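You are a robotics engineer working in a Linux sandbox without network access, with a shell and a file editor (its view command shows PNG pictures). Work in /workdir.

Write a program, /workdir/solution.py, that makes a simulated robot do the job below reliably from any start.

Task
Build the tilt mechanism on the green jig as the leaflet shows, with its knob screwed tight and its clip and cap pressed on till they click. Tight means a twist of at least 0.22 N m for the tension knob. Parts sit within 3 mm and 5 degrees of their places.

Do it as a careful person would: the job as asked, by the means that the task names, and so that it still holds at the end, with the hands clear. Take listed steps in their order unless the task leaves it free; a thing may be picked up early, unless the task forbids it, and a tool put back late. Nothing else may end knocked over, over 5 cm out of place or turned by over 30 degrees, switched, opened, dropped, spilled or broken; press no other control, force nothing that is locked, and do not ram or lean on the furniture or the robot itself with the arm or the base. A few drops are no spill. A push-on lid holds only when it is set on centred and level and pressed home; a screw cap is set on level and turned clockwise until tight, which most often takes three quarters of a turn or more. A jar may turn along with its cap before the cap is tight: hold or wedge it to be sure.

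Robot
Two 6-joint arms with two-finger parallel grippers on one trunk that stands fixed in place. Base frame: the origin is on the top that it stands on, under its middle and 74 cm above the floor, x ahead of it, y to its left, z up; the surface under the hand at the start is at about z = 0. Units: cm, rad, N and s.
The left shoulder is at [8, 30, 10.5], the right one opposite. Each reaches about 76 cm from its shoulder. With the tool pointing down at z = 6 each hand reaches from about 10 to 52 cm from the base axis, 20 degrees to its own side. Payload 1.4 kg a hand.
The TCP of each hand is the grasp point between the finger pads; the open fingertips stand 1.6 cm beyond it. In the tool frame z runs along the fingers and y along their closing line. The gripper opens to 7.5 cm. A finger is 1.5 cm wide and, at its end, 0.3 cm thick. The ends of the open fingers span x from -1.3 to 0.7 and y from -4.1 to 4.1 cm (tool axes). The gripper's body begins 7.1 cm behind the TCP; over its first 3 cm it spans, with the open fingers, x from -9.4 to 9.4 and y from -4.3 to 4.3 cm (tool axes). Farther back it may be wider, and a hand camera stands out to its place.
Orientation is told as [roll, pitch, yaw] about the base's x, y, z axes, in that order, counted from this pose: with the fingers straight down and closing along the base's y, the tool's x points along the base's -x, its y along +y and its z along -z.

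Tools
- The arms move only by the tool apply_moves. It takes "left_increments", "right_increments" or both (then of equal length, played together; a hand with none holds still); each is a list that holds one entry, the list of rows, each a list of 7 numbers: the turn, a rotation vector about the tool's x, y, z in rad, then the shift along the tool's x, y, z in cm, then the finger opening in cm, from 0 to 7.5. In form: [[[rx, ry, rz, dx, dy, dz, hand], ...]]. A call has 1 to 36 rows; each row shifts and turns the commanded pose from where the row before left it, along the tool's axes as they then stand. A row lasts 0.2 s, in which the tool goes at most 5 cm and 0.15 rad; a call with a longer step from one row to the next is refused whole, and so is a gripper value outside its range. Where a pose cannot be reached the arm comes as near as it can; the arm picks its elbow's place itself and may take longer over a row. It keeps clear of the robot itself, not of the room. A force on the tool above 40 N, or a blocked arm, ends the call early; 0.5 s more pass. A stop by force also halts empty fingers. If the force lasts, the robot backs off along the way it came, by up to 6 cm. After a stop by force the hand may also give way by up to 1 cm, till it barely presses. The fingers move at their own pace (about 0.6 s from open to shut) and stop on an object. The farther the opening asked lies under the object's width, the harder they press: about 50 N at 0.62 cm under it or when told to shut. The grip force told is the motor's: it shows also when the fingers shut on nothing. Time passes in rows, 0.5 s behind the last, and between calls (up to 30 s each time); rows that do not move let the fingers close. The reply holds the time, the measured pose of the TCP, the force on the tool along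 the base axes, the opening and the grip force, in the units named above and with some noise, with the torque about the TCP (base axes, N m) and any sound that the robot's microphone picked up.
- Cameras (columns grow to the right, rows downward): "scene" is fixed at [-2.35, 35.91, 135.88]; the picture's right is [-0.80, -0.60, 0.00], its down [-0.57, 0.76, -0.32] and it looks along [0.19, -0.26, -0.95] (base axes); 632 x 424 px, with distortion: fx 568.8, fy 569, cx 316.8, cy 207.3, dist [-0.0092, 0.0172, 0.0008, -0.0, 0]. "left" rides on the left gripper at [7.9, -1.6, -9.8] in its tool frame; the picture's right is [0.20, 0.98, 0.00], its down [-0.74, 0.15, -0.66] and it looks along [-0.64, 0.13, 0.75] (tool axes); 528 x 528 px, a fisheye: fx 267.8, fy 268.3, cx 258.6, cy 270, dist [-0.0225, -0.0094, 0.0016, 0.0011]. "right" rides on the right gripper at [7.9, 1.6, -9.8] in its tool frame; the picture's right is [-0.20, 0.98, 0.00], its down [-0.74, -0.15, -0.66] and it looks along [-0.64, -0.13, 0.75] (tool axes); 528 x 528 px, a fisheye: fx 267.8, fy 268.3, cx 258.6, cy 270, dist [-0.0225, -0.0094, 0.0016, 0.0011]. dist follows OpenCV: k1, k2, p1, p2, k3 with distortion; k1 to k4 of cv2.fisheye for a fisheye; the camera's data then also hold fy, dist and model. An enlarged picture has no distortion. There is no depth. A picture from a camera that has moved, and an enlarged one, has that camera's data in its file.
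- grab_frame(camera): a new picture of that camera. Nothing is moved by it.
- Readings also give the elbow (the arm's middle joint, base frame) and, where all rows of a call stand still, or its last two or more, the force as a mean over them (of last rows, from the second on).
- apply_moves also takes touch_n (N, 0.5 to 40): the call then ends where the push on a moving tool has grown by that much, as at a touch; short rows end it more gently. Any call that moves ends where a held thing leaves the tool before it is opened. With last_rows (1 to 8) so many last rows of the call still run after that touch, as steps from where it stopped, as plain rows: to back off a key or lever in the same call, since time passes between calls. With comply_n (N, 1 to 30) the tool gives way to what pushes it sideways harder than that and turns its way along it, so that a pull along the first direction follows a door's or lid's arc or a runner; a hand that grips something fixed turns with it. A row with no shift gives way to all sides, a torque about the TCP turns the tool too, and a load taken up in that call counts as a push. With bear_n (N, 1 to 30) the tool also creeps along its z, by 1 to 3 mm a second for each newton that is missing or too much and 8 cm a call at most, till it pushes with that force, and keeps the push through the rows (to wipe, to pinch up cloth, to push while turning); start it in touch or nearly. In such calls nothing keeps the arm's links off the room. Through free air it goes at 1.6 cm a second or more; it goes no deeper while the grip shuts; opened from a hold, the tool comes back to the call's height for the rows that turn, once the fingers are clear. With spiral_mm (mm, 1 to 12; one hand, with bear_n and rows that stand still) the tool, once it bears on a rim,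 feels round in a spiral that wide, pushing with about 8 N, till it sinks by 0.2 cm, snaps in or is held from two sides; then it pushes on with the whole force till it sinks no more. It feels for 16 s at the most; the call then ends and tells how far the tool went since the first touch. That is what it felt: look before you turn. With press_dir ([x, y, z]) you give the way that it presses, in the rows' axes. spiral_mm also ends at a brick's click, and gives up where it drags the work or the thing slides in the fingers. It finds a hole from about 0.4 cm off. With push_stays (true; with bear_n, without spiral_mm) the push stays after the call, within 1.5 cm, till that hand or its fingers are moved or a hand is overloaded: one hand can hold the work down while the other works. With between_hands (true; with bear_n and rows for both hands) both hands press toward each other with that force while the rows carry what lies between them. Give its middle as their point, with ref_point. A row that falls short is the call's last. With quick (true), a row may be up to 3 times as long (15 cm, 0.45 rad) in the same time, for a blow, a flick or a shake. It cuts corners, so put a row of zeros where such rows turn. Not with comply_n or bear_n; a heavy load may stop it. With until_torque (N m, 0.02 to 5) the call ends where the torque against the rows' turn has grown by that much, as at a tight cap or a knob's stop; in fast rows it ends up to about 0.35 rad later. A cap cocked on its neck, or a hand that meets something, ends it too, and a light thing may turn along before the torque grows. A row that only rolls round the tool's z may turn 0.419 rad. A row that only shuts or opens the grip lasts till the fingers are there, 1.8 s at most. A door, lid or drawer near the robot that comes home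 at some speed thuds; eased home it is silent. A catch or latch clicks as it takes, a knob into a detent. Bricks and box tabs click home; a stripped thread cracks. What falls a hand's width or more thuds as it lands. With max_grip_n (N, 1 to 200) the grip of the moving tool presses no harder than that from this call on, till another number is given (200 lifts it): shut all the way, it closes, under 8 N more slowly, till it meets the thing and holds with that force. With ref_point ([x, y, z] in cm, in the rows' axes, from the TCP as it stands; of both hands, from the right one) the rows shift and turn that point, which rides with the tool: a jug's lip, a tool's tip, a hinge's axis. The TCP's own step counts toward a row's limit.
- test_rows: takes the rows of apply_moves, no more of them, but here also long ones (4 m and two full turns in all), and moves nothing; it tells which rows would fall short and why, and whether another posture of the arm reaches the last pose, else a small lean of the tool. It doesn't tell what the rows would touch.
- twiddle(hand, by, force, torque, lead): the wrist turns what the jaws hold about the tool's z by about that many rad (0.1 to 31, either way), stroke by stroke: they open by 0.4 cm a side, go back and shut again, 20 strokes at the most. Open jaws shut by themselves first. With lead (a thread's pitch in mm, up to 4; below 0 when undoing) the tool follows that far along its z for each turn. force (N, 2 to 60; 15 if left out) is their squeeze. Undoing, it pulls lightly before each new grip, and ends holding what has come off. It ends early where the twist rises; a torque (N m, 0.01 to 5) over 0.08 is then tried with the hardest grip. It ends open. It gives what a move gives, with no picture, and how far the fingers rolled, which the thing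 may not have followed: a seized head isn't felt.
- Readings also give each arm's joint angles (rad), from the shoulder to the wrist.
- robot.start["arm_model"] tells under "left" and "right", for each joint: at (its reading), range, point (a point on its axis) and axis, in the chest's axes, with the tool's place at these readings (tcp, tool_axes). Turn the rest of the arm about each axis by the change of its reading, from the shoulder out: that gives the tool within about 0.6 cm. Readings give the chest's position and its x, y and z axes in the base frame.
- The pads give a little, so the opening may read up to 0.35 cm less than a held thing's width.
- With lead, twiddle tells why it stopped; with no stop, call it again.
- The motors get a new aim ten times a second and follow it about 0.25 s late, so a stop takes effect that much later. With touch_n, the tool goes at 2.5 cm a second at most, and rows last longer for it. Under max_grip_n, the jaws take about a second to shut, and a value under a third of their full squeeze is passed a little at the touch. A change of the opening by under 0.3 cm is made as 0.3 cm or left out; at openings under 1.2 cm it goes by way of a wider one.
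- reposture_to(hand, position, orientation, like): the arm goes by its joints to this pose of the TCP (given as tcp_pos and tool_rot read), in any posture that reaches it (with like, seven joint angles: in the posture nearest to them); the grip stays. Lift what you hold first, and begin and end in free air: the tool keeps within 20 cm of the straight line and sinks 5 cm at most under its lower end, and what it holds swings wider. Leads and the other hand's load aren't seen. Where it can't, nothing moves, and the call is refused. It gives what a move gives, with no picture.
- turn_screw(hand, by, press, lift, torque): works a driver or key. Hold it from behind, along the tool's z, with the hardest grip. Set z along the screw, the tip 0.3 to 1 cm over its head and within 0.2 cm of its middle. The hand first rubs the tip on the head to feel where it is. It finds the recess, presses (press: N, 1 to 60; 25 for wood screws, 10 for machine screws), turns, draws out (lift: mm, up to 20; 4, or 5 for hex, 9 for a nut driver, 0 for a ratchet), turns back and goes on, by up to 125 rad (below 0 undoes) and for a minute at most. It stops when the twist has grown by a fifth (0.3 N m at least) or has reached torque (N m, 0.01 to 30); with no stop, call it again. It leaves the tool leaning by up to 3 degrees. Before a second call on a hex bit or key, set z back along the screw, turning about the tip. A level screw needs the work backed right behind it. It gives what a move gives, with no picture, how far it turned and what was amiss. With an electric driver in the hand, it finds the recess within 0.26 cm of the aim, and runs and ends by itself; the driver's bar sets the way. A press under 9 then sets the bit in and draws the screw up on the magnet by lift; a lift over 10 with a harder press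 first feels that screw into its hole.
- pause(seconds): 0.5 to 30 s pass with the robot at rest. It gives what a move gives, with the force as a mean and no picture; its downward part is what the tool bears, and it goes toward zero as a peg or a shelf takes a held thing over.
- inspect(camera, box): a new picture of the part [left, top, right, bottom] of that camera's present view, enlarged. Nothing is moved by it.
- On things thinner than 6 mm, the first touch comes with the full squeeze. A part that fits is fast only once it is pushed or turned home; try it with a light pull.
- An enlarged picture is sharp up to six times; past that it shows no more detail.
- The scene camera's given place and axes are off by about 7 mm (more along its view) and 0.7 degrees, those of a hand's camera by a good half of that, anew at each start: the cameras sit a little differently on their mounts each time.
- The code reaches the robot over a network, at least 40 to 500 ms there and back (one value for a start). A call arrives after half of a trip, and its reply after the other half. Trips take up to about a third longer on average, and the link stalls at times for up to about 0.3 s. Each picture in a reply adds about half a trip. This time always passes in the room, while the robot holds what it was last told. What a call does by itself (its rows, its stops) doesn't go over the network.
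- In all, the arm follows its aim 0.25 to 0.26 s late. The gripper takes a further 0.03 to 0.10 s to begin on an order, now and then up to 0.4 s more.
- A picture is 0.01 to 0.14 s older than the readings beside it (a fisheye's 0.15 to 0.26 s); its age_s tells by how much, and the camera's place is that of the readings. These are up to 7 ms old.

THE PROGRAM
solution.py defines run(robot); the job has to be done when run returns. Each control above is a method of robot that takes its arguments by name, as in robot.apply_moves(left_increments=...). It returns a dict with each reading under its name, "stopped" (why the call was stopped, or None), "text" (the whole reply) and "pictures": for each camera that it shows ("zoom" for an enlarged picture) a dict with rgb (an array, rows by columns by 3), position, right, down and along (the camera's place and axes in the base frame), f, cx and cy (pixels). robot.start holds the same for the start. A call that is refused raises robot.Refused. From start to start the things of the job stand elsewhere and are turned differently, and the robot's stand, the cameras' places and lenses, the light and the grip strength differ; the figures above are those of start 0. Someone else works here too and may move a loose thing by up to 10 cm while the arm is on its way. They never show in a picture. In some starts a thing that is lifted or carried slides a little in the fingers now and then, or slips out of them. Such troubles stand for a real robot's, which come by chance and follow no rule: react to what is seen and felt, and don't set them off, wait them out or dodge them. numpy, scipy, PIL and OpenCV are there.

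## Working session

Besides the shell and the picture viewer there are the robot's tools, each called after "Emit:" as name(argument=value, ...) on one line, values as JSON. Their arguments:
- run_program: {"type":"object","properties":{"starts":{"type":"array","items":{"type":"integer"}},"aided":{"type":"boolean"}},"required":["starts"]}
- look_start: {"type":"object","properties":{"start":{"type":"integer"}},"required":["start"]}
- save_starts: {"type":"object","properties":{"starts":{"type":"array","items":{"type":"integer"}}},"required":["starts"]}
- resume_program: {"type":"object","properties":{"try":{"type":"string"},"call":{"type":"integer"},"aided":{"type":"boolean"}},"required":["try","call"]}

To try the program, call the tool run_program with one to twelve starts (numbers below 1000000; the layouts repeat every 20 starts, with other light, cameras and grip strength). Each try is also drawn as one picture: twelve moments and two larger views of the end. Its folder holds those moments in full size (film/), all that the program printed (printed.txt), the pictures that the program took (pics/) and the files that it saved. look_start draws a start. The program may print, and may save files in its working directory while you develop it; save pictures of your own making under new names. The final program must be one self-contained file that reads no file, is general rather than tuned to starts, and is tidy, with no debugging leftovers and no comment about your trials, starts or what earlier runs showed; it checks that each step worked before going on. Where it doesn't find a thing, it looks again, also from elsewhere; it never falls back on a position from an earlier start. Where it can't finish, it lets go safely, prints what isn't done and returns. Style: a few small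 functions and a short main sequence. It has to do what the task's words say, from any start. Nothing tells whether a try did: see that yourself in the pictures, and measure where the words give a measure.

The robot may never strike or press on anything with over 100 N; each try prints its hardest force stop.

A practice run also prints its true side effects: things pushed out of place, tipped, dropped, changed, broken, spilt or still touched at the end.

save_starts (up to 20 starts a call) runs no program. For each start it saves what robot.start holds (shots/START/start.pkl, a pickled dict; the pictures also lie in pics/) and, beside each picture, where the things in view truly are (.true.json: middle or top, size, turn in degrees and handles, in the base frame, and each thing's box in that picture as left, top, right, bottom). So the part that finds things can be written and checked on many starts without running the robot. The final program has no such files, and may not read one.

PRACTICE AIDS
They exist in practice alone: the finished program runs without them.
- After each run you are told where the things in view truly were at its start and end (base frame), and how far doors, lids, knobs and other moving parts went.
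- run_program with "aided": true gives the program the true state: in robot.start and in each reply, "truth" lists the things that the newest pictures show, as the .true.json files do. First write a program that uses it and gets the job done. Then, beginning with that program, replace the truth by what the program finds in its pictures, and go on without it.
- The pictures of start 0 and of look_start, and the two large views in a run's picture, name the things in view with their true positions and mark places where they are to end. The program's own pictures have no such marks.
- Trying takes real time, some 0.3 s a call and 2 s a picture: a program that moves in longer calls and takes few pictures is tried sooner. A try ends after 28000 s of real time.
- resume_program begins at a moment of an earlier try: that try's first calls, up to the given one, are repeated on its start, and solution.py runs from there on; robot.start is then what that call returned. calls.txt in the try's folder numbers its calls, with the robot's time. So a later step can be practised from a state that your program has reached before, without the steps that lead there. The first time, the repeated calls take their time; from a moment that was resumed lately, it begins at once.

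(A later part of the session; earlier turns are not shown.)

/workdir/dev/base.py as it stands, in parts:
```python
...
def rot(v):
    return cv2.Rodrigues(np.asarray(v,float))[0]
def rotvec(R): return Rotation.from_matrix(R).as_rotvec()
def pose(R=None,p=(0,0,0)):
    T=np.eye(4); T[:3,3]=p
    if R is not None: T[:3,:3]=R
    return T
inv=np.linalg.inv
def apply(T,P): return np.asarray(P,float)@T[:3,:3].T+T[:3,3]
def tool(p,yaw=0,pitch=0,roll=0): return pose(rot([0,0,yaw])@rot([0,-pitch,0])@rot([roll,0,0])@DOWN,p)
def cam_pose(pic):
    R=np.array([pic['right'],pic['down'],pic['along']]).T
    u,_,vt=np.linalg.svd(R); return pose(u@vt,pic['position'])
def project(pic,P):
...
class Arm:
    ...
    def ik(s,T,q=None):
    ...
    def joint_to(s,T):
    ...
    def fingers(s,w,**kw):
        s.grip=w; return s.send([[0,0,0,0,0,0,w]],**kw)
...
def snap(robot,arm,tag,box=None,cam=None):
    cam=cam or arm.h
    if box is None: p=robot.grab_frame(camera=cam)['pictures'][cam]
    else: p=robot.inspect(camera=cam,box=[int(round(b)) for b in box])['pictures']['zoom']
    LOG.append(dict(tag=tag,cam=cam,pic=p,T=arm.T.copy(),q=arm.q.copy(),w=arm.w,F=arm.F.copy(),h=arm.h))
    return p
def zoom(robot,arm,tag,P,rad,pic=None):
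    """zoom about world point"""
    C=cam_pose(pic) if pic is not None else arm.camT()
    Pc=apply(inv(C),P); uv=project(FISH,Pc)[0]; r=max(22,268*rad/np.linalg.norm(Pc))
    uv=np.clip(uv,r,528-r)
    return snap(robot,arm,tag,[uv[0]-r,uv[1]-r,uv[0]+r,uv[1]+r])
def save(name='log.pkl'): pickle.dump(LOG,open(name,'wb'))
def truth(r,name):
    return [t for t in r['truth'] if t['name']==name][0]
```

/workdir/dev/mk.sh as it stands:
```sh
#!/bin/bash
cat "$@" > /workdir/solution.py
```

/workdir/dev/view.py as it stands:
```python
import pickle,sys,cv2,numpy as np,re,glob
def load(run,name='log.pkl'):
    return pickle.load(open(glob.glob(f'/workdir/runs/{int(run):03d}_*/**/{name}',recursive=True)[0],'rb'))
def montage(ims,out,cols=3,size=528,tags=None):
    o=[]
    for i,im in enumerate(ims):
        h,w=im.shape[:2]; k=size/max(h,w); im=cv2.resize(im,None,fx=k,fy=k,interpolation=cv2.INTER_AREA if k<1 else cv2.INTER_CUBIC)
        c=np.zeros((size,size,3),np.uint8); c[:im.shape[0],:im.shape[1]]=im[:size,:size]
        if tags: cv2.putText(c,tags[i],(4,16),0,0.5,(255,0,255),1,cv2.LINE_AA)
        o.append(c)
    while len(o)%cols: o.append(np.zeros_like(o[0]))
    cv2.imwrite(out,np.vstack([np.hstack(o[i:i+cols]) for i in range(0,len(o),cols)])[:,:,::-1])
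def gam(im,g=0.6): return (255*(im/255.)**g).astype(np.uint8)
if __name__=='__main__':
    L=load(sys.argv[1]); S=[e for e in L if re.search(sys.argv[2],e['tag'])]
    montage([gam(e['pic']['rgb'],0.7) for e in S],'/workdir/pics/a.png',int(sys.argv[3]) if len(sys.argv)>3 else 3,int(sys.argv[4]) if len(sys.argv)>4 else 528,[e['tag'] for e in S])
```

View /workdir/pics/a.png

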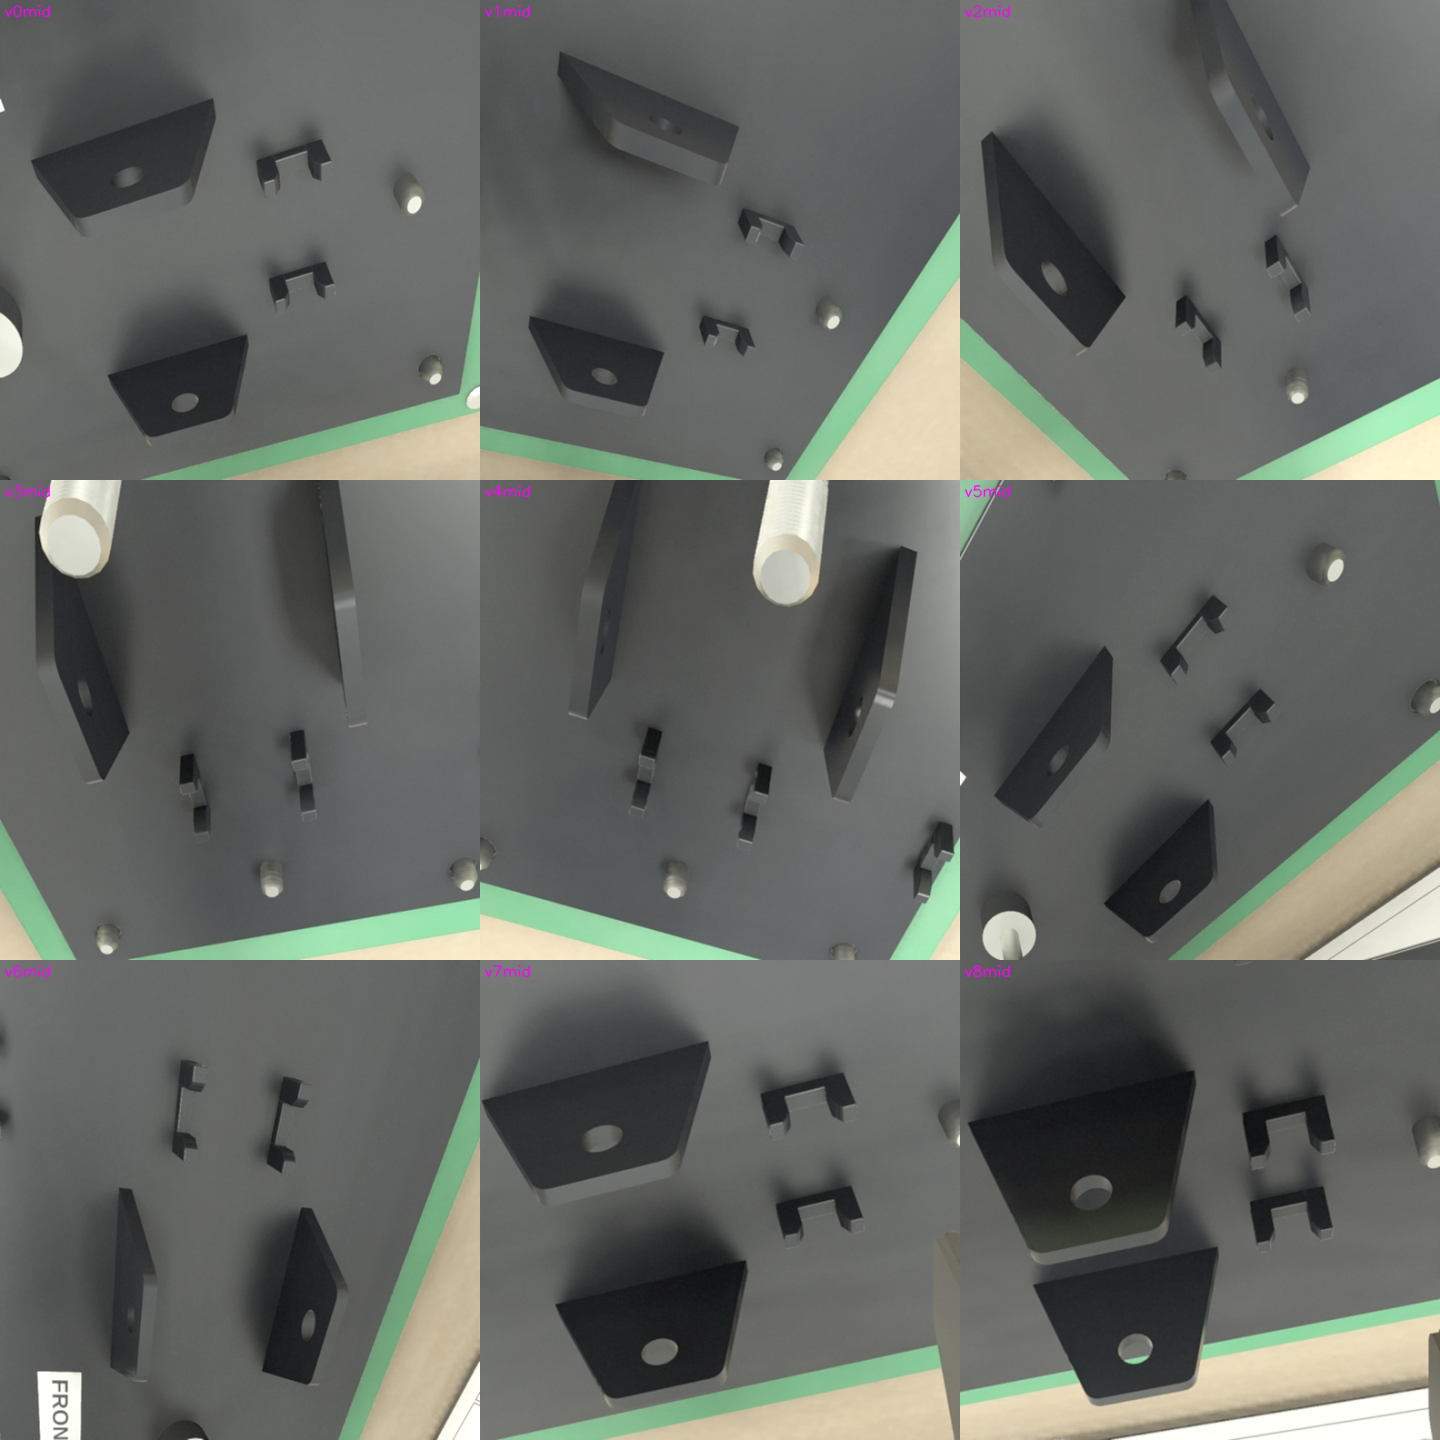

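```bash
cd /workdir; python3 dev/view.py 5 'v[0378]all|v[08]stud|p[013]rest' 3 480
```

```text
(no output)
```

View /workdir/pics/a.png

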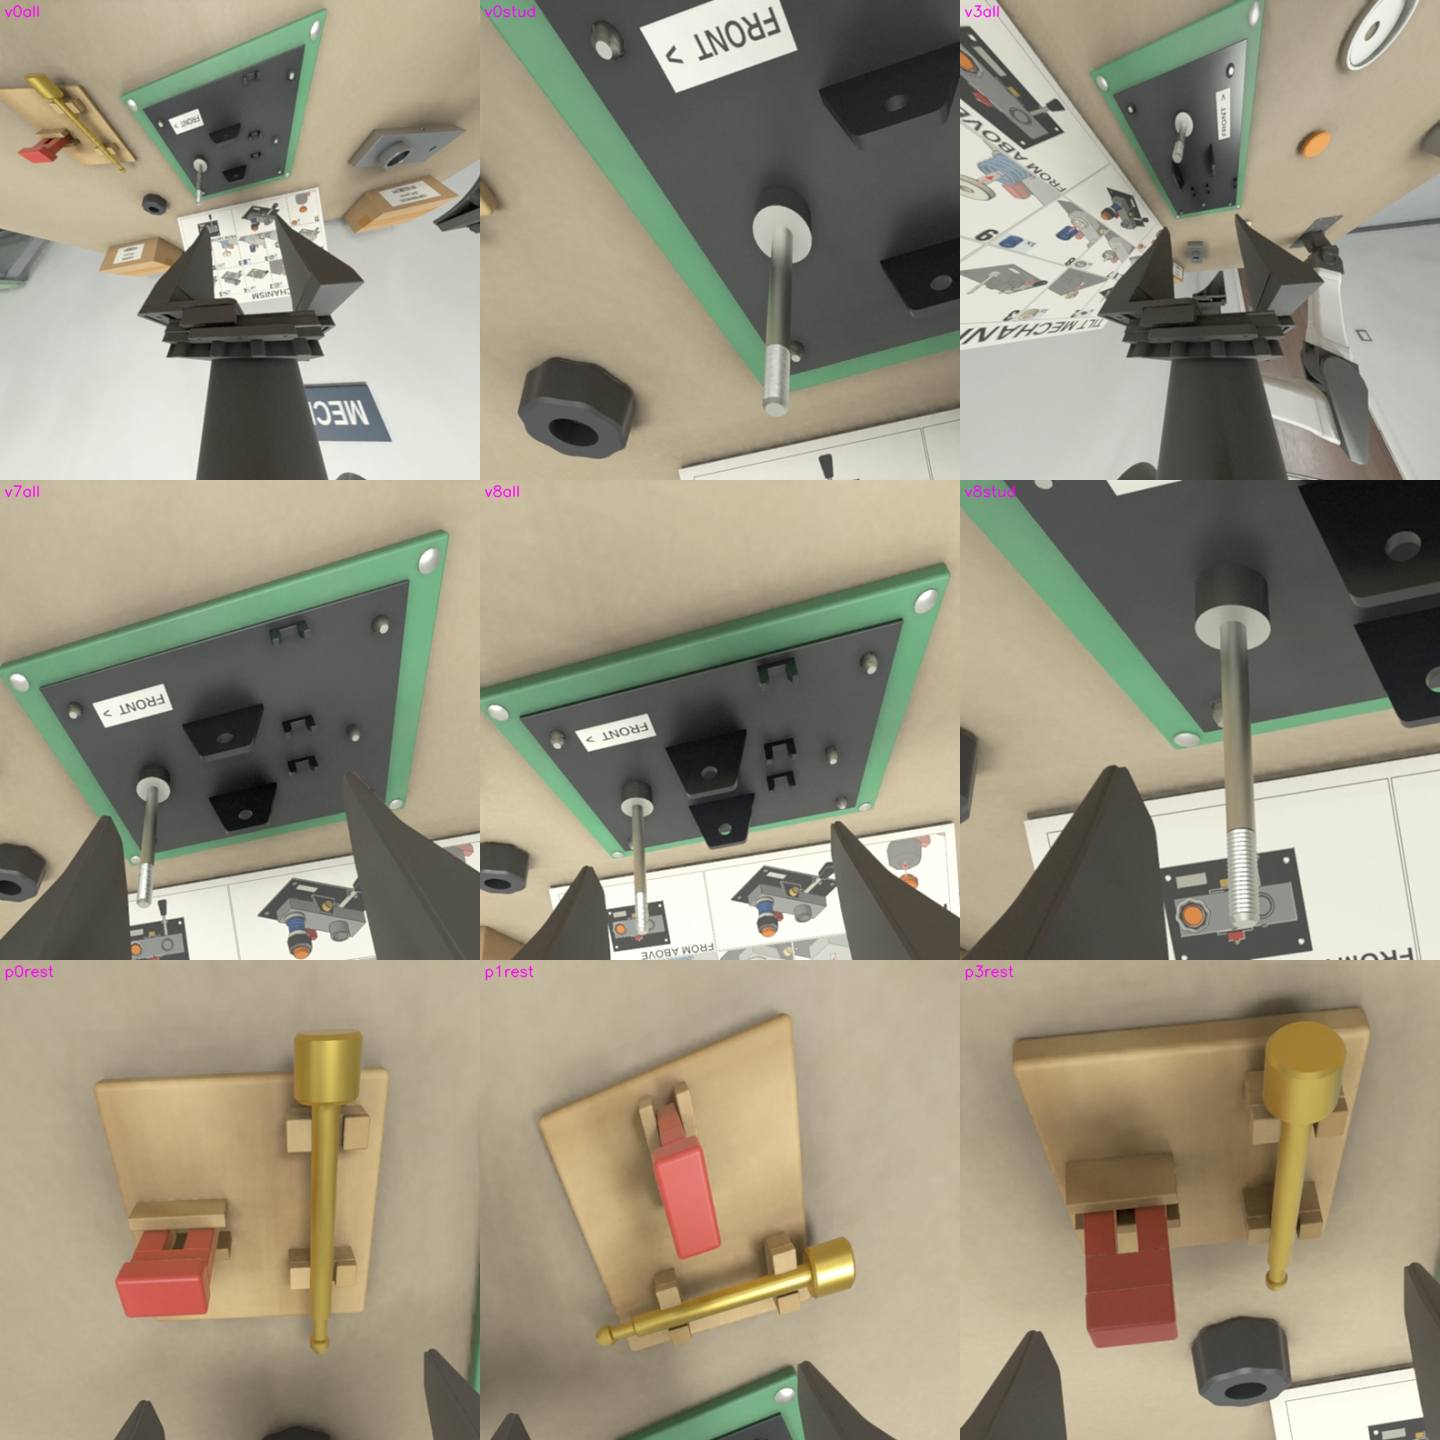

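```bash
cd /workdir/dev; cat > meas.py <<'E'
from base import *
from view import *
from scipy.optimize import least_squares
from scipy.ndimage import map_coordinates
def rays(pic,uv):
    xy=(np.asarray(uv,float)-[pic['cx'],pic['cy']])/[pic['f'],pic.get('fy',pic['f'])]
    if pic.get('model')=='fisheye':
        d=np.hypot(*xy.T)+1e-9; t=d.copy(); k=pic['dist']
        for _ in range(6): t=d/(1+k[0]*t**2+k[1]*t**4+k[2]*t**6+k[3]*t**8)
        return np.c_[xy*(np.sin(t)/d)[:,None],np.cos(t)]
    v=np.c_[xy,np.ones(len(xy))]; return v/np.linalg.norm(v,axis=1)[:,None]
def twist(x): return pose(rot(x[:3]),x[3:6])
def green(rgb):
    a=rgb.astype(np.float32)+4
    return np.log(a[...,1])-0.65*np.log(a[...,0])-0.35*np.log(a[...,2])
def ortho(pic,C,O,U,V,ur,vr,s):
    """C: camera pose in frame; image of plane O+uU+vV"""
    u=np.arange(ur[0],ur[1],1/s); v=np.arange(vr[1],vr[0],-1/s); uu,vv=np.meshgrid(u,v)
    P=np.array(O)+uu.reshape(-1,1)*np.array(U)+vv.reshape(-1,1)*np.array(V)
    uv=project(pic,apply(inv(C),P)).astype(np.float32).reshape(len(v),len(u),2)
    im=gam(cv2.remap(pic['rgb'],uv[...,0],uv[...,1],cv2.INTER_CUBIC),0.7).copy(); o=im.copy()
    for a in range(int(np.ceil(ur[0])),int(np.floor(ur[1]))+1):
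        x=int(round((a-ur[0])*s)); cv2.line(o,(x,0),(x,len(v)),(255,255,0),1); cv2.putText(im,str(a),(x+2,12),0,0.4,(255,0,255),1);cv2.putText(o,str(a),(x+2,12),0,0.4,(255,0,255),1)
    for a in range(int(np.ceil(vr[0])),int(np.floor(vr[1]))+1):
        y=int(round((vr[1]-a)*s)); cv2.line(o,(0,y),(len(u),y),(255,255,0),1); cv2.putText(im,str(a),(2,y-2),0,0.4,(255,0,255),1);cv2.putText(o,str(a),(2,y-2),0,0.4,(255,0,255),1)
    return cv2.addWeighted(im,0.65,o,0.35,0)
def coarse(pic,C,G=(9.1,11.7),Pl=(7.5,10.2)):
    m=(green(pic['rgb'])>0.22)&(pic['rgb'][...,1]>35); m=cv2.erode(m.astype(np.uint8),np.ones((2,2)))
    v,u=np.nonzero(m); k=np.random.default_rng(0).permutation(len(u))[:600]; d=rays(pic,np.c_[u[k],v[k]])
    def res(x):
        CC=C@twist(x); D=d@CC[:3,:3].T; P=CC[:3,3]+D*((0.9-CC[2,3])/np.minimum(D[:,2],-0.05))[:,None]
        s=np.maximum(np.abs(P[:,0])-(G[0]+Pl[0])/2,np.abs(P[:,1])-(G[1]+Pl[1])/2)
        return np.r_[s,x[:3]/0.05,x[3:]/1.0]
    x=least_squares(res,np.zeros(6),loss='soft_l1',x_scale=[.05]*3+[1]*3).x
    return C@twist(x)
def search(img,uv,n,rng,sign=None):
    """strongest edge along normals; img HxWxC float"""
    s=np.arange(-rng-1,rng+1.01,0.5); t=np.c_[-n[:,1],n[:,0]]
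    prof=0
    for k in (-2,0,2):
        P=(uv+k*t)[:,None,:]+s[None,:,None]*n[:,None,:]
        prof=prof+cv2.remap(img,P[...,0].astype(np.float32),P[...,1].astype(np.float32),cv2.INTER_LINEAR,borderMode=cv2.BORDER_REPLICATE).reshape(len(uv),len(s),-1)/3
    g=prof[:,3:]-prof[:,:-3]; sc=(s[3:]+s[:-3])/2
    g=np.linalg.norm(g,axis=2) if sign is None else np.maximum(g[...,0]*sign,0)
    i=np.clip(np.argmax(g*np.exp(-0.5*(sc/rng)**2),1),1,len(sc)-2); j=np.arange(len(uv))
    a,b,c=g[j,i-1],g[j,i],g[j,i+1]
    return sc[i]+0.5*np.clip(0.5*(a-c)/np.minimum(a-2*b+c,-1e-6),-1,1),b
def line(a,b,n=12,m=0.08):
    a=np.array(a,float);b=np.array(b,float); t=np.linspace(m,1-m,n)[:,None]
    return np.c_[a+(b-a)*t,np.tile((b-a)/np.linalg.norm(b-a),(n,1))]
def circle(c,r,n=20,U=(1,0,0),V=(0,1,0)):
    t=(np.arange(n)+.5)*2*np.pi/n; U=np.array(U);V=np.array(V)
    return np.c_[np.array(c)+r*(np.cos(t)[:,None]*U+np.sin(t)[:,None]*V),-np.sin(t)[:,None]*U+np.cos(t)[:,None]*V]
def slab(cx,cy,hx,hy,z0,z1,eye,n=20):
    c=[(cx+hx,cy-hy),(cx+hx,cy+hy),(cx-hx,cy+hy),(cx-hx,cy-hy)]; out=[]
    for i in range(4):
        a,b=np.array(c[i]),np.array(c[(i+1)%4]); nr=np.array([b[1]-a[1],a[0]-b[0]])
        z=z0 if (eye[:2]-a)@nr>0 else z1
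        out.append(line([*a,z],[*b,z],n))
    return np.vstack(out)
def sides(a,b,r0,r1,eye,n=8):
    a=np.array(a,float);b=np.array(b,float); w=(b-a)/np.linalg.norm(b-a); e=eye-a; h=e@w; e=e-w*h; d=np.linalg.norm(e); e/=d; s=np.cross(w,e)
    c=np.clip((r0+(r1-r0)*h/np.linalg.norm(b-a))/d,-.99,.99)
    return np.vstack([line(a+r0*(c*e+k*np.sqrt(1-c*c)*s),b+r1*(c*e+k*np.sqrt(1-c*c)*s),n) for k in(-1,1)])
def to_px(pic,C,E):
    Ci=inv(C); uv=project(pic,apply(Ci,E[:,:3])); t=project(pic,apply(Ci,E[:,:3]+0.02*E[:,3:]))-uv
    t/=np.linalg.norm(t,axis=1)[:,None]+1e-9
    return uv,np.c_[-t[:,1],t[:,0]]
def draw(pic,C,E,k=1,g=0.7):
    im=cv2.resize(gam(pic['rgb'],g),None,fx=k,fy=k,interpolation=cv2.INTER_CUBIC); uv,n=to_px(pic,C,E); uv=(uv+.5)*k-.5
    for p,m in zip(uv,n):
        if np.abs(p).max()<5000:
            t=np.array([-m[1],m[0]])*2; cv2.line(im,tuple(((p-t)*16).astype(int)),tuple(((p+t)*16).astype(int)),(255,0,255),1,cv2.LINE_AA,4)
    return im
def bundle(views,Cs,model,par,free,rngs=(10,6,4,3,2),movecam=True,prior=None,verbose=True):
    """views: list of (camera index, pic); model(par,eye)->edges"""
    par=dict(par); Cs=[c.copy() for c in Cs]
    imgs=[cv2.GaussianBlur(p['rgb'].astype(np.float32),(0,0),0.7) for _,p in views]
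    for rng in rngs:
        obs=[]
        for (i,p),im in zip(views,imgs):
            E=model(par,Cs[i][:3,3]); uv,n=to_px(p,Cs[i],E[:,:6]); d,g=search(im,uv,n,rng)
            H,W=im.shape[:2]; ok=(uv.min(1)>4)&(uv[:,0]<W-4)&(uv[:,1]<H-4)&(g>5)
            if E.shape[1]>6: ok&=E[:,6]>0
            obs.append((uv+n*d[:,None],n,ok))
        nf=len(free)
        def unpack(x):
            q=dict(par); q.update({k:par[k]+x[j] for j,k in enumerate(free)})
            return q,[c@twist(x[nf+6*i:nf+6*i+6]*[.05,.05,.05,1,1,1]) if movecam else c for i,c in enumerate(Cs)]
        def res(x):
            q,CC=unpack(x); out=[]; Es={}
            for (i,p),(t,n,ok) in zip(views,obs):
                if i not in Es: Es[i]=apply(inv(CC[i]),model(q,Cs[i][:3,3])[:,:3])
                out.append(((project(p,Es[i][ok])-t[ok])*n[ok]).sum(1))
            return np.concatenate(out+[x*0.5])
        r=least_squares(res,np.zeros(nf+6*len(Cs)*movecam),loss='cauchy',f_scale=rng/4,max_nfev=8)
        par,Cs=unpack(r.x)
    if verbose: print('n',len(r.fun),'med',np.median(np.abs(r.fun)).round(3),{k:round(float(par[k]),3) for k in free})
    return par,Cs
E
cat > m1.py <<'E'
from meas import *
L={e['tag']:e for e in load(5)}
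J=pose(None,[41.4,-2,0])
Cs=[]
for i in range(9):
    p=L[f'v{i}raw']['pic']; C0=inv(J)@cam_pose(p); C=coarse(p,C0); Cs.append(C)
    print(i,np.degrees(rotvec(C[:3,:3]@C0[:3,:3].T)).round(1),(C[:3,3]-C0[:3,3]).round(2))
pickle.dump(Cs,open('c5.pkl','wb'))
p=L['scene']['pic']; C=coarse(p,inv(J)@cam_pose(p))
cv2.imwrite('/workdir/pics/a.png',ortho(p,C,[0,0,1.2],[0,-1,0],[1,0,0],(-13,13),(-10.5,10.5),40)[:,:,::-1])
E
python3 m1.py
```

```text
0 [ 1. -1. -0.] [ 0.72 -0.64 -1.03]
1 [ 0.5 -0.8 -1. ] [ 0.67  0.47 -0.93]
2 [-0.   0.4 -1.5] [ 0.5   1.03 -0.79]
3 [ 0.3  1.  -0.7] [ 0.27  1.1  -0.91]
4 [-0.3  1.5 -2.1] [-0.18  1.06 -0.94]
5 [46.2  0.4 -2.6] [  1.93 -16.53 -13.02]
6 [7.6 1.1 0.3] [ 0.73 -5.38 -0.08]
7 [ 0.4 -1.1 -1.5] [ 1.06 -0.47 -1.64]
8 [-0.2 -0.2 -1.4] [ 1.45  0.09 -1.02]
```

View /workdir/pics/a.png

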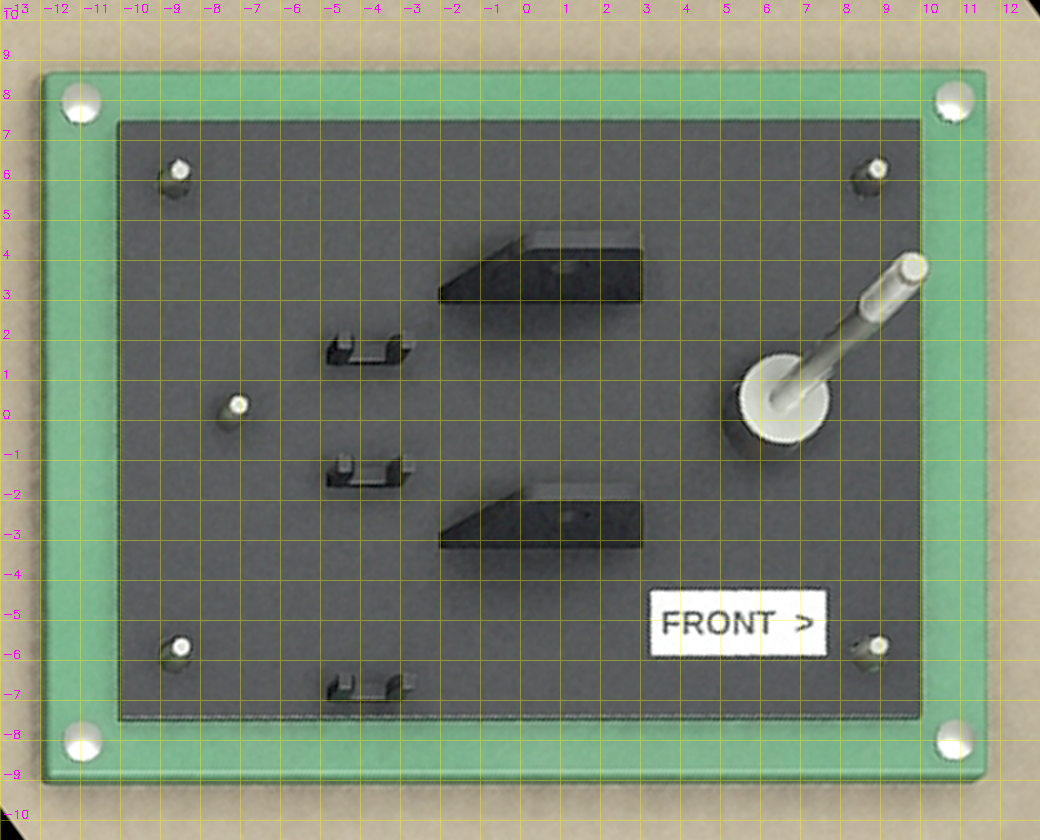

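```bash
cd /workdir/dev; cat > m2.py <<'E'
from meas import *
L={e['tag']:e for e in load(5)}
J=pose(None,[41.4,-2,0])
Cs=pickle.load(open('c5.pkl','rb'))
use=[0,1,2,3,4,7,8]
Cs=[Cs[i] for i in use]
par=dict(gx=9,gy=12,gz=1.0,g0=0.0,px=7.6,py=10.2,pz=1.3,lx=-5.1,ly=-5.6,lhx=0.85,lhy=2.2,lz=1.32,sx=8.15,sy=11.15,sr=.5,sz=1.03,
  cy=-6.2,cx=0,cr=1.15,cz=2.9,tz=12.1,tr=0.4,kx=6,ky=8.8,kz=2.2,kr=.2,by=7.3,bz=2.4,br=.2,gcx=0,gcy=0,tt=0.28)
def model(p,eye):
    E=[slab(p['gcx'],p['gcy'],p['gx'],p['gy'],p['g0'],p['gz'],eye),slab(0,0,p['px'],p['py'],p['gz'],p['pz'],eye),slab(p['lx'],p['ly'],p['lhx'],p['lhy'],p['lz'],p['lz'],eye,8)]
    if full:
        for a in(-1,1):
            for b in(-1,1):
                E+=[circle([a*p['sx'],b*p['sy'],p['sz']],p['sr'],12),circle([a*p['kx'],b*p['ky'],p['kz']],p['kr'],8)]
        E+=[circle([p['cx'],p['cy'],p['cz']],p['cr']),circle([0,p['by'],p['bz']],p['br'],8),sides([p['cx'],p['cy'],3.2],[p['cx'],p['cy'],11.9],p['tr'],p['tr'],eye,20),circle([p['cx'],p['cy'],p['tz']],p['tt'],10)]
    return np.vstack(E)
full=False
V=[(k,L[f'v{i}raw']['pic']) for k,i in enumerate(use)]
par,Cs=bundle(V,Cs,model,par,[],rngs=(10,8,6,4))
V+=[(k,L[f'v{i}{t}']['pic']) for k,i in enumerate(use) for t in('all',)]
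par,Cs=bundle(V,Cs,model,par,['gx','gy','lx','ly','lhx','lhy'],rngs=(6,4,3))
full=True
fr=[k for k in par if k not in('py','gz')]
par,Cs=bundle(V,Cs,model,par,fr,rngs=(6,4,3))
V+=[(k,L[f'v{i}{t}']['pic']) for k,i in enumerate(use) for t in('mid','stud')]
par,Cs=bundle(V,Cs,model,par,fr,rngs=(8,6,4,3,2))
pickle.dump((par,dict(zip(use,Cs))),open('c5b.pkl','wb'))
for k,i in enumerate(use):
    C=Cs[k]; C0=inv(J)@cam_pose(L[f'v{i}raw']['pic']); D=C@inv(C0); T=inv(J)@L[f'v{i}raw']['T']
    print(i,np.degrees(rotvec(D[:3,:3])).round(1),(C[:3,3]-C0[:3,3]).round(2),'tcp',((D@T)[:3,3]-T[:3,3]).round(2),L[f'v{i}raw']['q'])
montage([draw(p,Cs[i],model(par,Cs[i][:3,3])) for i,p in [V[j] for j in (12,13,15,27)]],'/workdir/pics/a.png',2,600)
E
python3 m2.py
```

```text
n 1272 med 0.21 {}
n 2578 med 0.127 {'gx': 8.971, 'gy': 11.962, 'lx': -5.196, 'ly': -5.51, 'lhx': 0.822, 'lhy': 2.226}
n 4699 med 0.196 {'gx': 8.977, 'gy': 11.961, 'g0': 0.112, 'px': 7.597, 'pz': 1.298, 'lx': -5.208, 'ly': -5.502, 'lhx': 0.821, 'lhy': 2.224, 'lz': 1.355, 'sx': 8.122, 'sy': 11.105, 'sr': 0.423, 'sz': 1.055, 'cy': -6.222, 'cx': -0.011, 'cr': 1.111, 'cz': 2.814, 'tz': 12.141, 'tr': 0.371, 'kx': 6.012, 'ky': 8.82, 'kz': 2.114, 'kr': 0.199, 'by': 7.422, 'bz': 2.406, 'br': 0.212, 'gcx': -0.023, 'gcy': 0.002, 'tt': 0.301}
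n 6463 med 0.247 {'gx': 8.991, 'gy': 11.983, 'g0': 0.176, 'px': 7.59, 'pz': 1.36, 'lx': -5.195, 'ly': -5.508, 'lhx': 0.814, 'lhy': 2.217, 'lz': 1.398, 'sx': 8.188, 'sy': 11.205, 'sr': 0.25, 'sz': 0.717, 'cy': -6.207, 'cx': 0.008, 'cr': 1.11, 'cz': 2.875, 'tz': 12.217, 'tr': 0.391, 'kx': 6.004, 'ky': 8.811, 'kz': 2.188, 'kr': 0.201, 'by': 7.422, 'bz': 2.489, 'br': 0.202, 'gcx': -0.016, 'gcy': -0.003, 'tt': 0.299}
0 [ 0.2  0.2 -1.2] [ 1.25 -0.02 -0.34] tcp [ 1.2  -0.22 -0.39] [0.695 0.531 0.885 1.374 1.792 0.656]
1 [ 0.2  0.4 -1.2] [ 1.12  0.59 -0.38] tcp [ 1.15  0.4  -0.43] [0.623 0.672 0.756 1.344 1.616 0.124]
2 [ 0.   0.6 -1.4] [ 0.56  1.01 -0.51] tcp [ 0.72  0.86 -0.57] [ 0.714  0.613  0.859  1.354  1.487 -0.478]
3 [ 0.   0.7 -1.3] [-0.02  1.25 -0.54] tcp [ 0.13  1.2  -0.57] [ 0.667  0.648  0.78   1.487  1.377 -0.892]
4 [-0.1  0.9 -1.5] [-0.47  0.9  -0.64] tcp [-0.34  0.94 -0.62] [ 0.674  0.531  0.962  1.482  1.375 -1.417]
7 [-0.3  0.2 -1.7] [ 1.29 -0.05 -0.71] tcp [ 1.22 -0.37 -0.73] [0.744 0.508 1.025 1.463 1.656 0.747]
8 [-0.   0.2 -1.2] [ 1.17 -0.05 -0.43] tcp [ 1.12 -0.29 -0.46] [0.953 0.194 1.487 1.157 1.962 0.887]
```

View /workdir/pics/a.png

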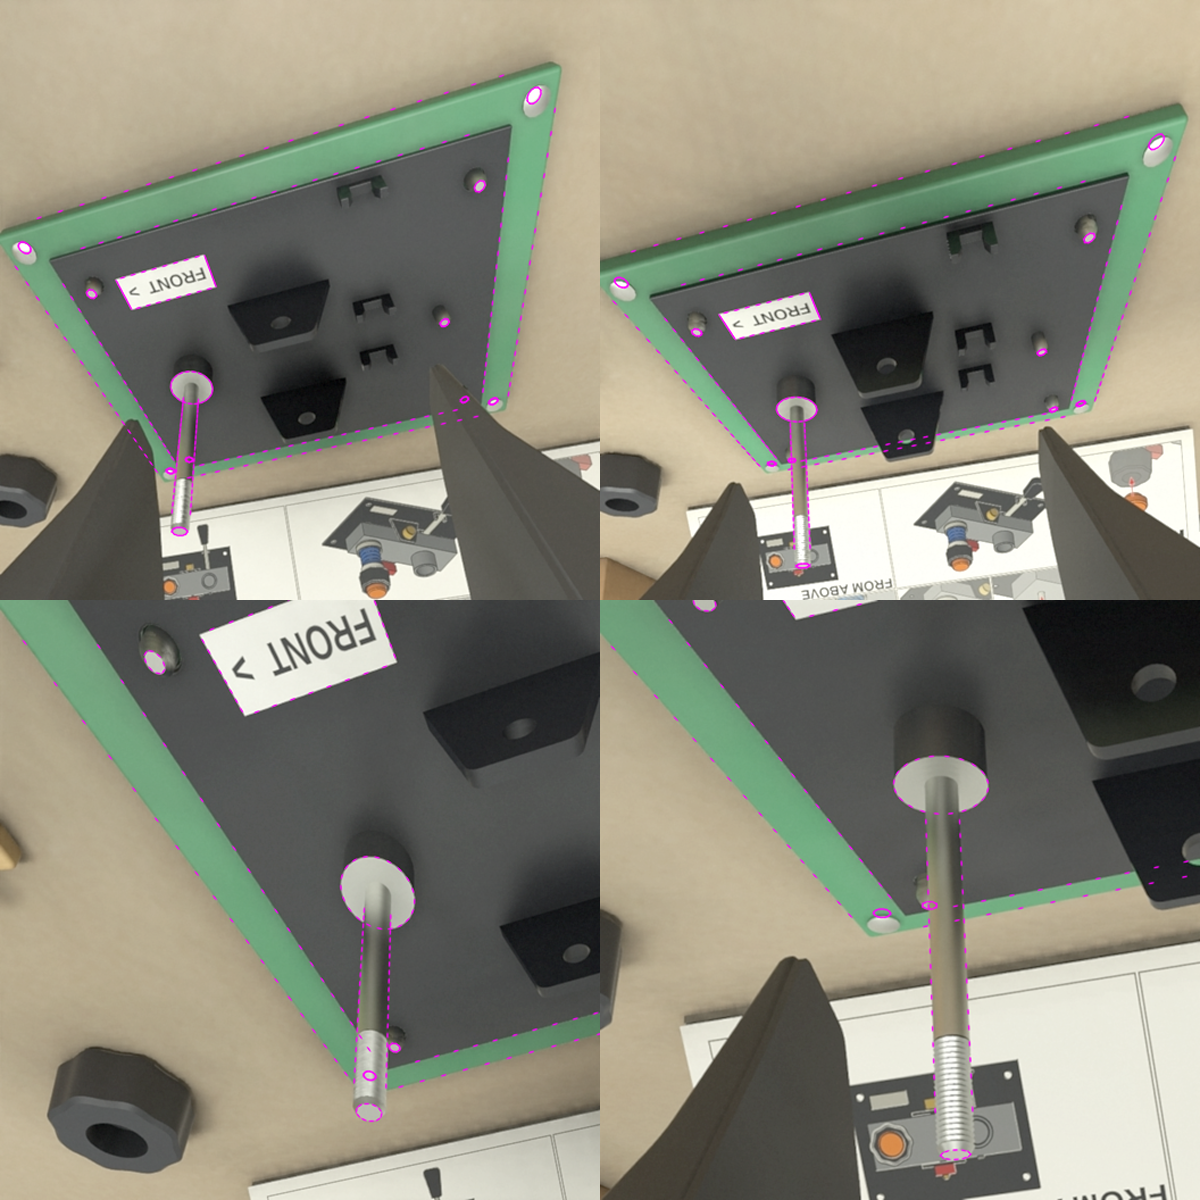

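```bash
cd /workdir/dev; cat >> meas.py <<'E'
JP=dict(gx=8.98,gy=11.97,gz=0.97,g0=0.08,px=7.6,py=10.2,pz=1.3,lx=-5.2,ly=-5.5,lhx=0.82,lhy=2.22,lz=1.34,cy=-6.2,cr=1.11,cz=2.8,tz=12.1,tr=0.395,kx=6,ky=8.8,kz=2.1,kr=.2,by=7.4,bz=2.4,br=.2,tt=0.3)
def jigm(p,eye,full=True):
    E=[slab(0,0,p['gx'],p['gy'],p['g0'],p['gz'],eye),slab(0,0,p['px'],p['py'],1.0,p['pz'],eye),slab(p['lx'],p['ly'],p['lhx'],p['lhy'],p['lz'],p['lz'],eye,8)]
    if full:
        for a in(-1,1):
            for b in(-1,1): E+=[circle([a*p['kx'],b*p['ky'],p['kz']],p['kr'],8)]
        E+=[circle([0,p['cy'],p['cz']],p['cr']),circle([0,p['by'],p['bz']],p['br'],8),sides([0,p['cy'],3.2],[0,p['cy'],11.9],p['tr'],p['tr'],eye,20),circle([0,p['cy'],p['tz']],p['tt'],10)]
    return np.vstack(E)
E
cat > m3.py <<'E'
from meas import *
L={e['tag']:e for e in load(5)}
_,Cd=pickle.load(open('c5b.pkl','rb')); use=list(Cd)
V=[(k,L[f'v{i}{t}']['pic']) for k,i in enumerate(use) for t in('raw','all','mid','stud')]
par,Cs=bundle(V,[Cd[i] for i in use],jigm,JP,['gx','gy','gz','g0','lz','lhx','lhy'],rngs=(4,3,2))
Cd=dict(zip(use,Cs)); pickle.dump(Cd,open('c5c.pkl','wb'))
V=[(k,L[f'v{i}mid']['pic']) for k,i in enumerate(use)]
def ear(p,eye):
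    E=[]
    for x in (-p['xo'],p['xi']):
        E+=[line([x,p['y']-p['w0'],1.3],[x,p['y']+p['w0'],1.3])]
        for s in(-1,1): E+=[line([x,p['y']+s*p['w0'],1.3],[x,p['y']+s*p['w1'],p['h']],m=0.15)]
        E+=[line([x,p['y']-p['w1'],p['h']],[x,p['y']+p['w1'],p['h']],m=0.15),circle([x,p['y'],p['hz']],p['hr'],20,(0,1,0),(0,0,1))]
    return np.vstack(E)
VV=[V[j] for j in(0,1,5,6)]
pe,_=bundle(VV,Cs,ear,dict(xo=3.3,xi=2.95,y=-0.5,w0=2.6,w1=1.5,h=5.3,hz=3.9,hr=0.45),['xo','xi','y','w0','w1','h','hz','hr'],rngs=(20,12,8,5,3),movecam=False)
p=L['v8mid']['pic']
a=ortho(p,Cd[8],[-pe['xo'],0,0],[0,-1,0],[0,0,1],(-3,4),(0.8,6.3),80)
b=ortho(p,Cd[8],[-1.65,0,0],[0,-1,0],[0,0,1],(-5.5,-2.2),(0.5,3.8),160)
c=ortho(L['v3mid']['pic'],Cd[3],[0,0,1.3],[0,-1,0],[1,0,0],(-6,1),(-3.5,3.5),80)
montage([draw(p,Cd[8],ear(pe,None)),a,b,c],'/workdir/pics/b.png',2,560)
E
python3 m3.py
cat > e2.py <<'E'
def around(robot,A,name,tag,rad,views):
    t=truth(robot.start,name); c=np.array(t['centre']); b=np.array([6,30 if A.h=='left' else -30]); az=np.arctan2(c[1]-b[1],c[0]-b[0])
    A.joint_to(tool([*A.T[:2,3],17],az,0.4))
    for i,(yaw,pitch,h) in enumerate(views):
        y=az+yaw; back=np.array([np.cos(y),np.sin(y),0])
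        T=tool([c[0],c[1],t['foot_top_z'][1]+h],y,pitch); T[:3,3]-=back*max(0,pitch)*6
        for k in range(8):
            if A.ik(T,A.q)[1]>0.03: break
            T[:3,:3]=rot(-0.07*np.array([-np.sin(az),np.cos(az),0]))@T[:3,:3]
        if i==0: A.joint_to(tool([c[0],c[1],17],az,0.4))
        if not A.joint_to(T): continue
        robot.pause(seconds=0.5)
        p=snap(robot,A,f'{tag}{i}raw'); zoom(robot,A,f'{tag}{i}z',c,rad,p)
    A.joint_to(tool([*A.T[:2,3],17],az,0.4))
def run(robot):
    R=Arm(robot,'right'); L=Arm(robot,'left')
    V=[(0,0,5),(1.2,0,5),(-1.2,0,5),(0,0.5,4)]
    around(robot,L,'rocker housing','hou',9,V)
    around(robot,L,'height lever','lev',9,V)
    around(robot,L,'rubber stop','sto',2.8,V[::3])
    for n,t in [('tension knob','kno'),('thrust disc','dis'),('spring cup','cup'),('knob cap','cap'),('tension spring','spr')]:
        around(robot,R,n,t,4,V[::3])
    for w in (7.5,5,3,1.5,0):
        R.fingers(w); robot.pause(seconds=0.5); snap(robot,R,f'fin{w}',[140,160,400,420])
    save()
E
./mk.sh base.py e2.py
```

```text
n 5724 med 0.226 {'gx': 9.0, 'gy': 11.984, 'gz': 0.921, 'g0': 0.087, 'lz': 1.322, 'lhx': 0.815, 'lhy': 2.216}
n 517 med 0.363 {'xo': 3.297, 'xi': 2.928, 'y': -0.47, 'w0': 2.698, 'w1': 1.493, 'h': 5.302, 'hz': 4.003, 'hr': 0.456}
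```

View /workdir/pics/b.png

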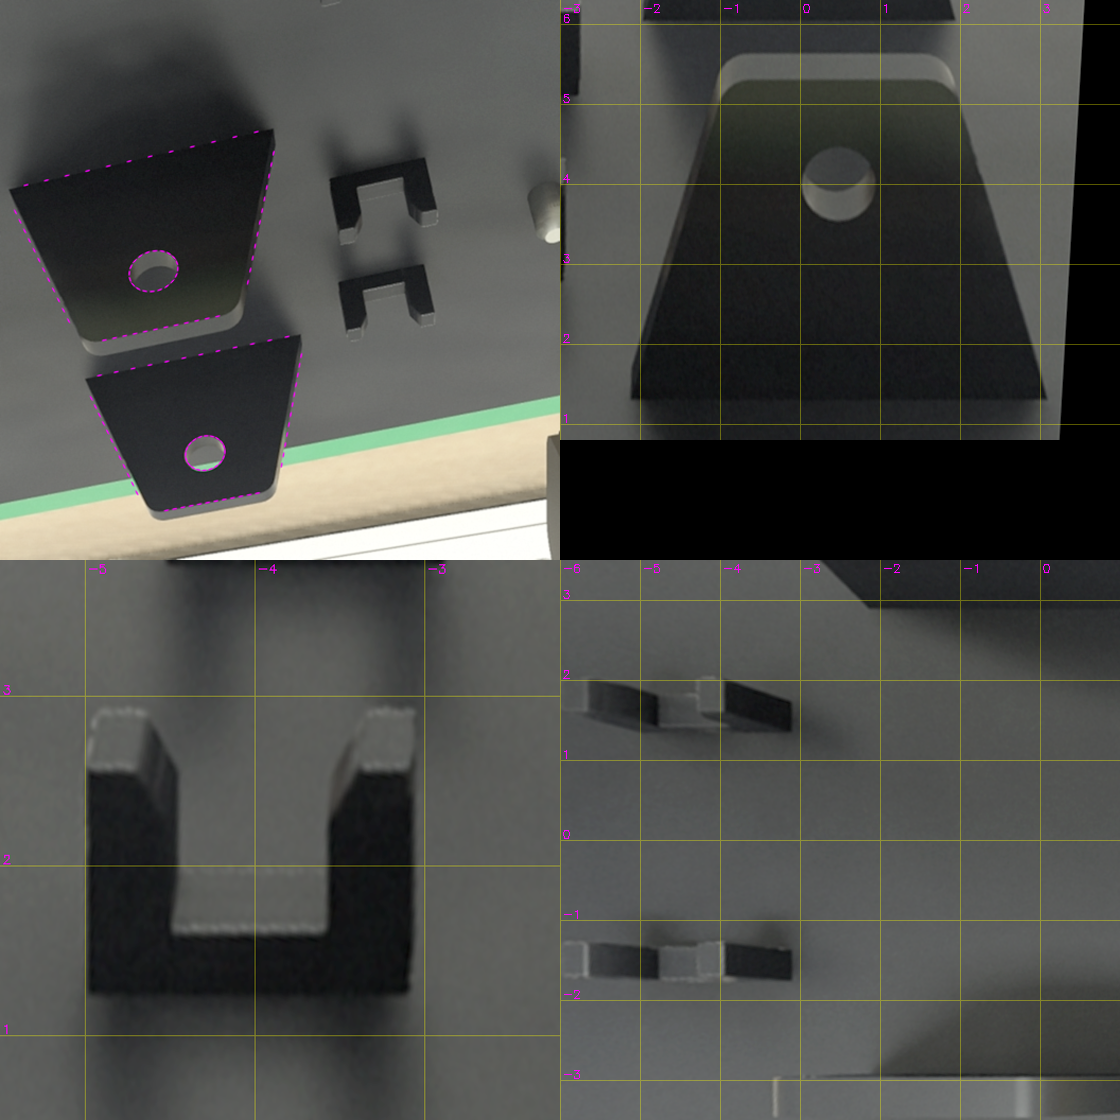

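Emit:
run_program(starts=[0], aided=true)

```text
start 0: the program ran to its end; ended at 118 s after 119 calls; force stops 0; side effects: none; picture: runs/006_start0/film.png
truly, at the start (base frame, cm): rubber stop middle [30.2, 16.3, 0.7], turned -146.0 degrees; height lever middle [27.5, 36.7, 0.7], turned -161.0 degrees; rocker housing middle [49.9, 32.4, 2.6], turned 78.0 degrees; pivot pin middle [34.2, -20.2, 2.6], turned -101.0 degrees; spring cup middle [21.8, -9.9, 0.6], turned -140.0 degrees; tension spring middle [9.6, -15.9, 2.0], turned -120.0 degrees; thrust disc middle [27.1, -36.6, 0.5], turned -142.0 degrees; pin clip middle [33.4, -24.9, 3.8], turned -101.0 degrees; tension knob middle [47.5, -23.8, 1.5], turned 35.0 degrees; knob cap middle [22.3, -1.3, 0.9], turned 166.0 degrees; pin rest middle [33.9, -22.6, 1.4], turned -101.0 degrees; mounting plate middle [41.4, -2.0, 6.6], turned -90.0 degrees; stock box middle [69.9, 45.0, 4.5], turned -87.0 degrees; stock box middle [68.9, -48.0, 5.0], turned -92.0 degrees; tilt mechanism leaflet middle [65.0, -2.6, 13.3], turned -92.0 degrees
truly, at the end (base frame, cm): rubber stop middle [30.2, 16.3, 0.7], turned -146.0 degrees; height lever middle [27.5, 36.7, 0.7], turned -161.0 degrees; rocker housing middle [49.9, 32.4, 2.6], turned 78.0 degrees; pivot pin middle [34.2, -20.2, 2.6], turned -101.0 degrees; spring cup middle [21.8, -9.9, 0.6], turned -140.0 degrees; tension spring middle [9.6, -15.9, 2.0], turned -120.0 degrees; thrust disc middle [27.1, -36.6, 0.5], turned -142.0 degrees; pin clip middle [33.4, -24.9, 3.8], turned -101.0 degrees; tension knob middle [47.5, -23.8, 1.5], turned 35.0 degrees; knob cap middle [22.3, -1.3, 0.9], turned 166.0 degrees; mounting plate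 middle [41.4, -2.0, 6.6], turned -90.0 degrees; pin rest middle [33.9, -22.6, 1.4], turned -101.0 degrees; tilt mechanism leaflet middle [65.0, -2.6, 13.3], turned -92.0 degrees
["left hand out of reach, approached as far as the arm can: row 8 (row 8: the arm would meet the robot's body; short by 0.1 cm and 0.07 rad)"]
["right hand out of reach, approached as far as the arm can: row 4 (row 4: the arm would meet the robot's body; short by 0.8 cm and 0.122 rad)"]
['right hand out of reach, approached as far as the arm can: row 4 (row 4: the arm would meet the other arm; short by 2.5 cm and 0.105 rad)']
["right hand out of reach, approached as far as the arm can: row 2 (row 2: the arm would meet the robot's body; short by 0.9 cm and 0.122 rad)"]
```

```bash
cd /workdir; python3 dev/view.py 6 '(hou[0123]|lev[03]|sto.|kno.|dis1|cup.|cap.|spr1)z' 4 420
```

```text
(no output)
```

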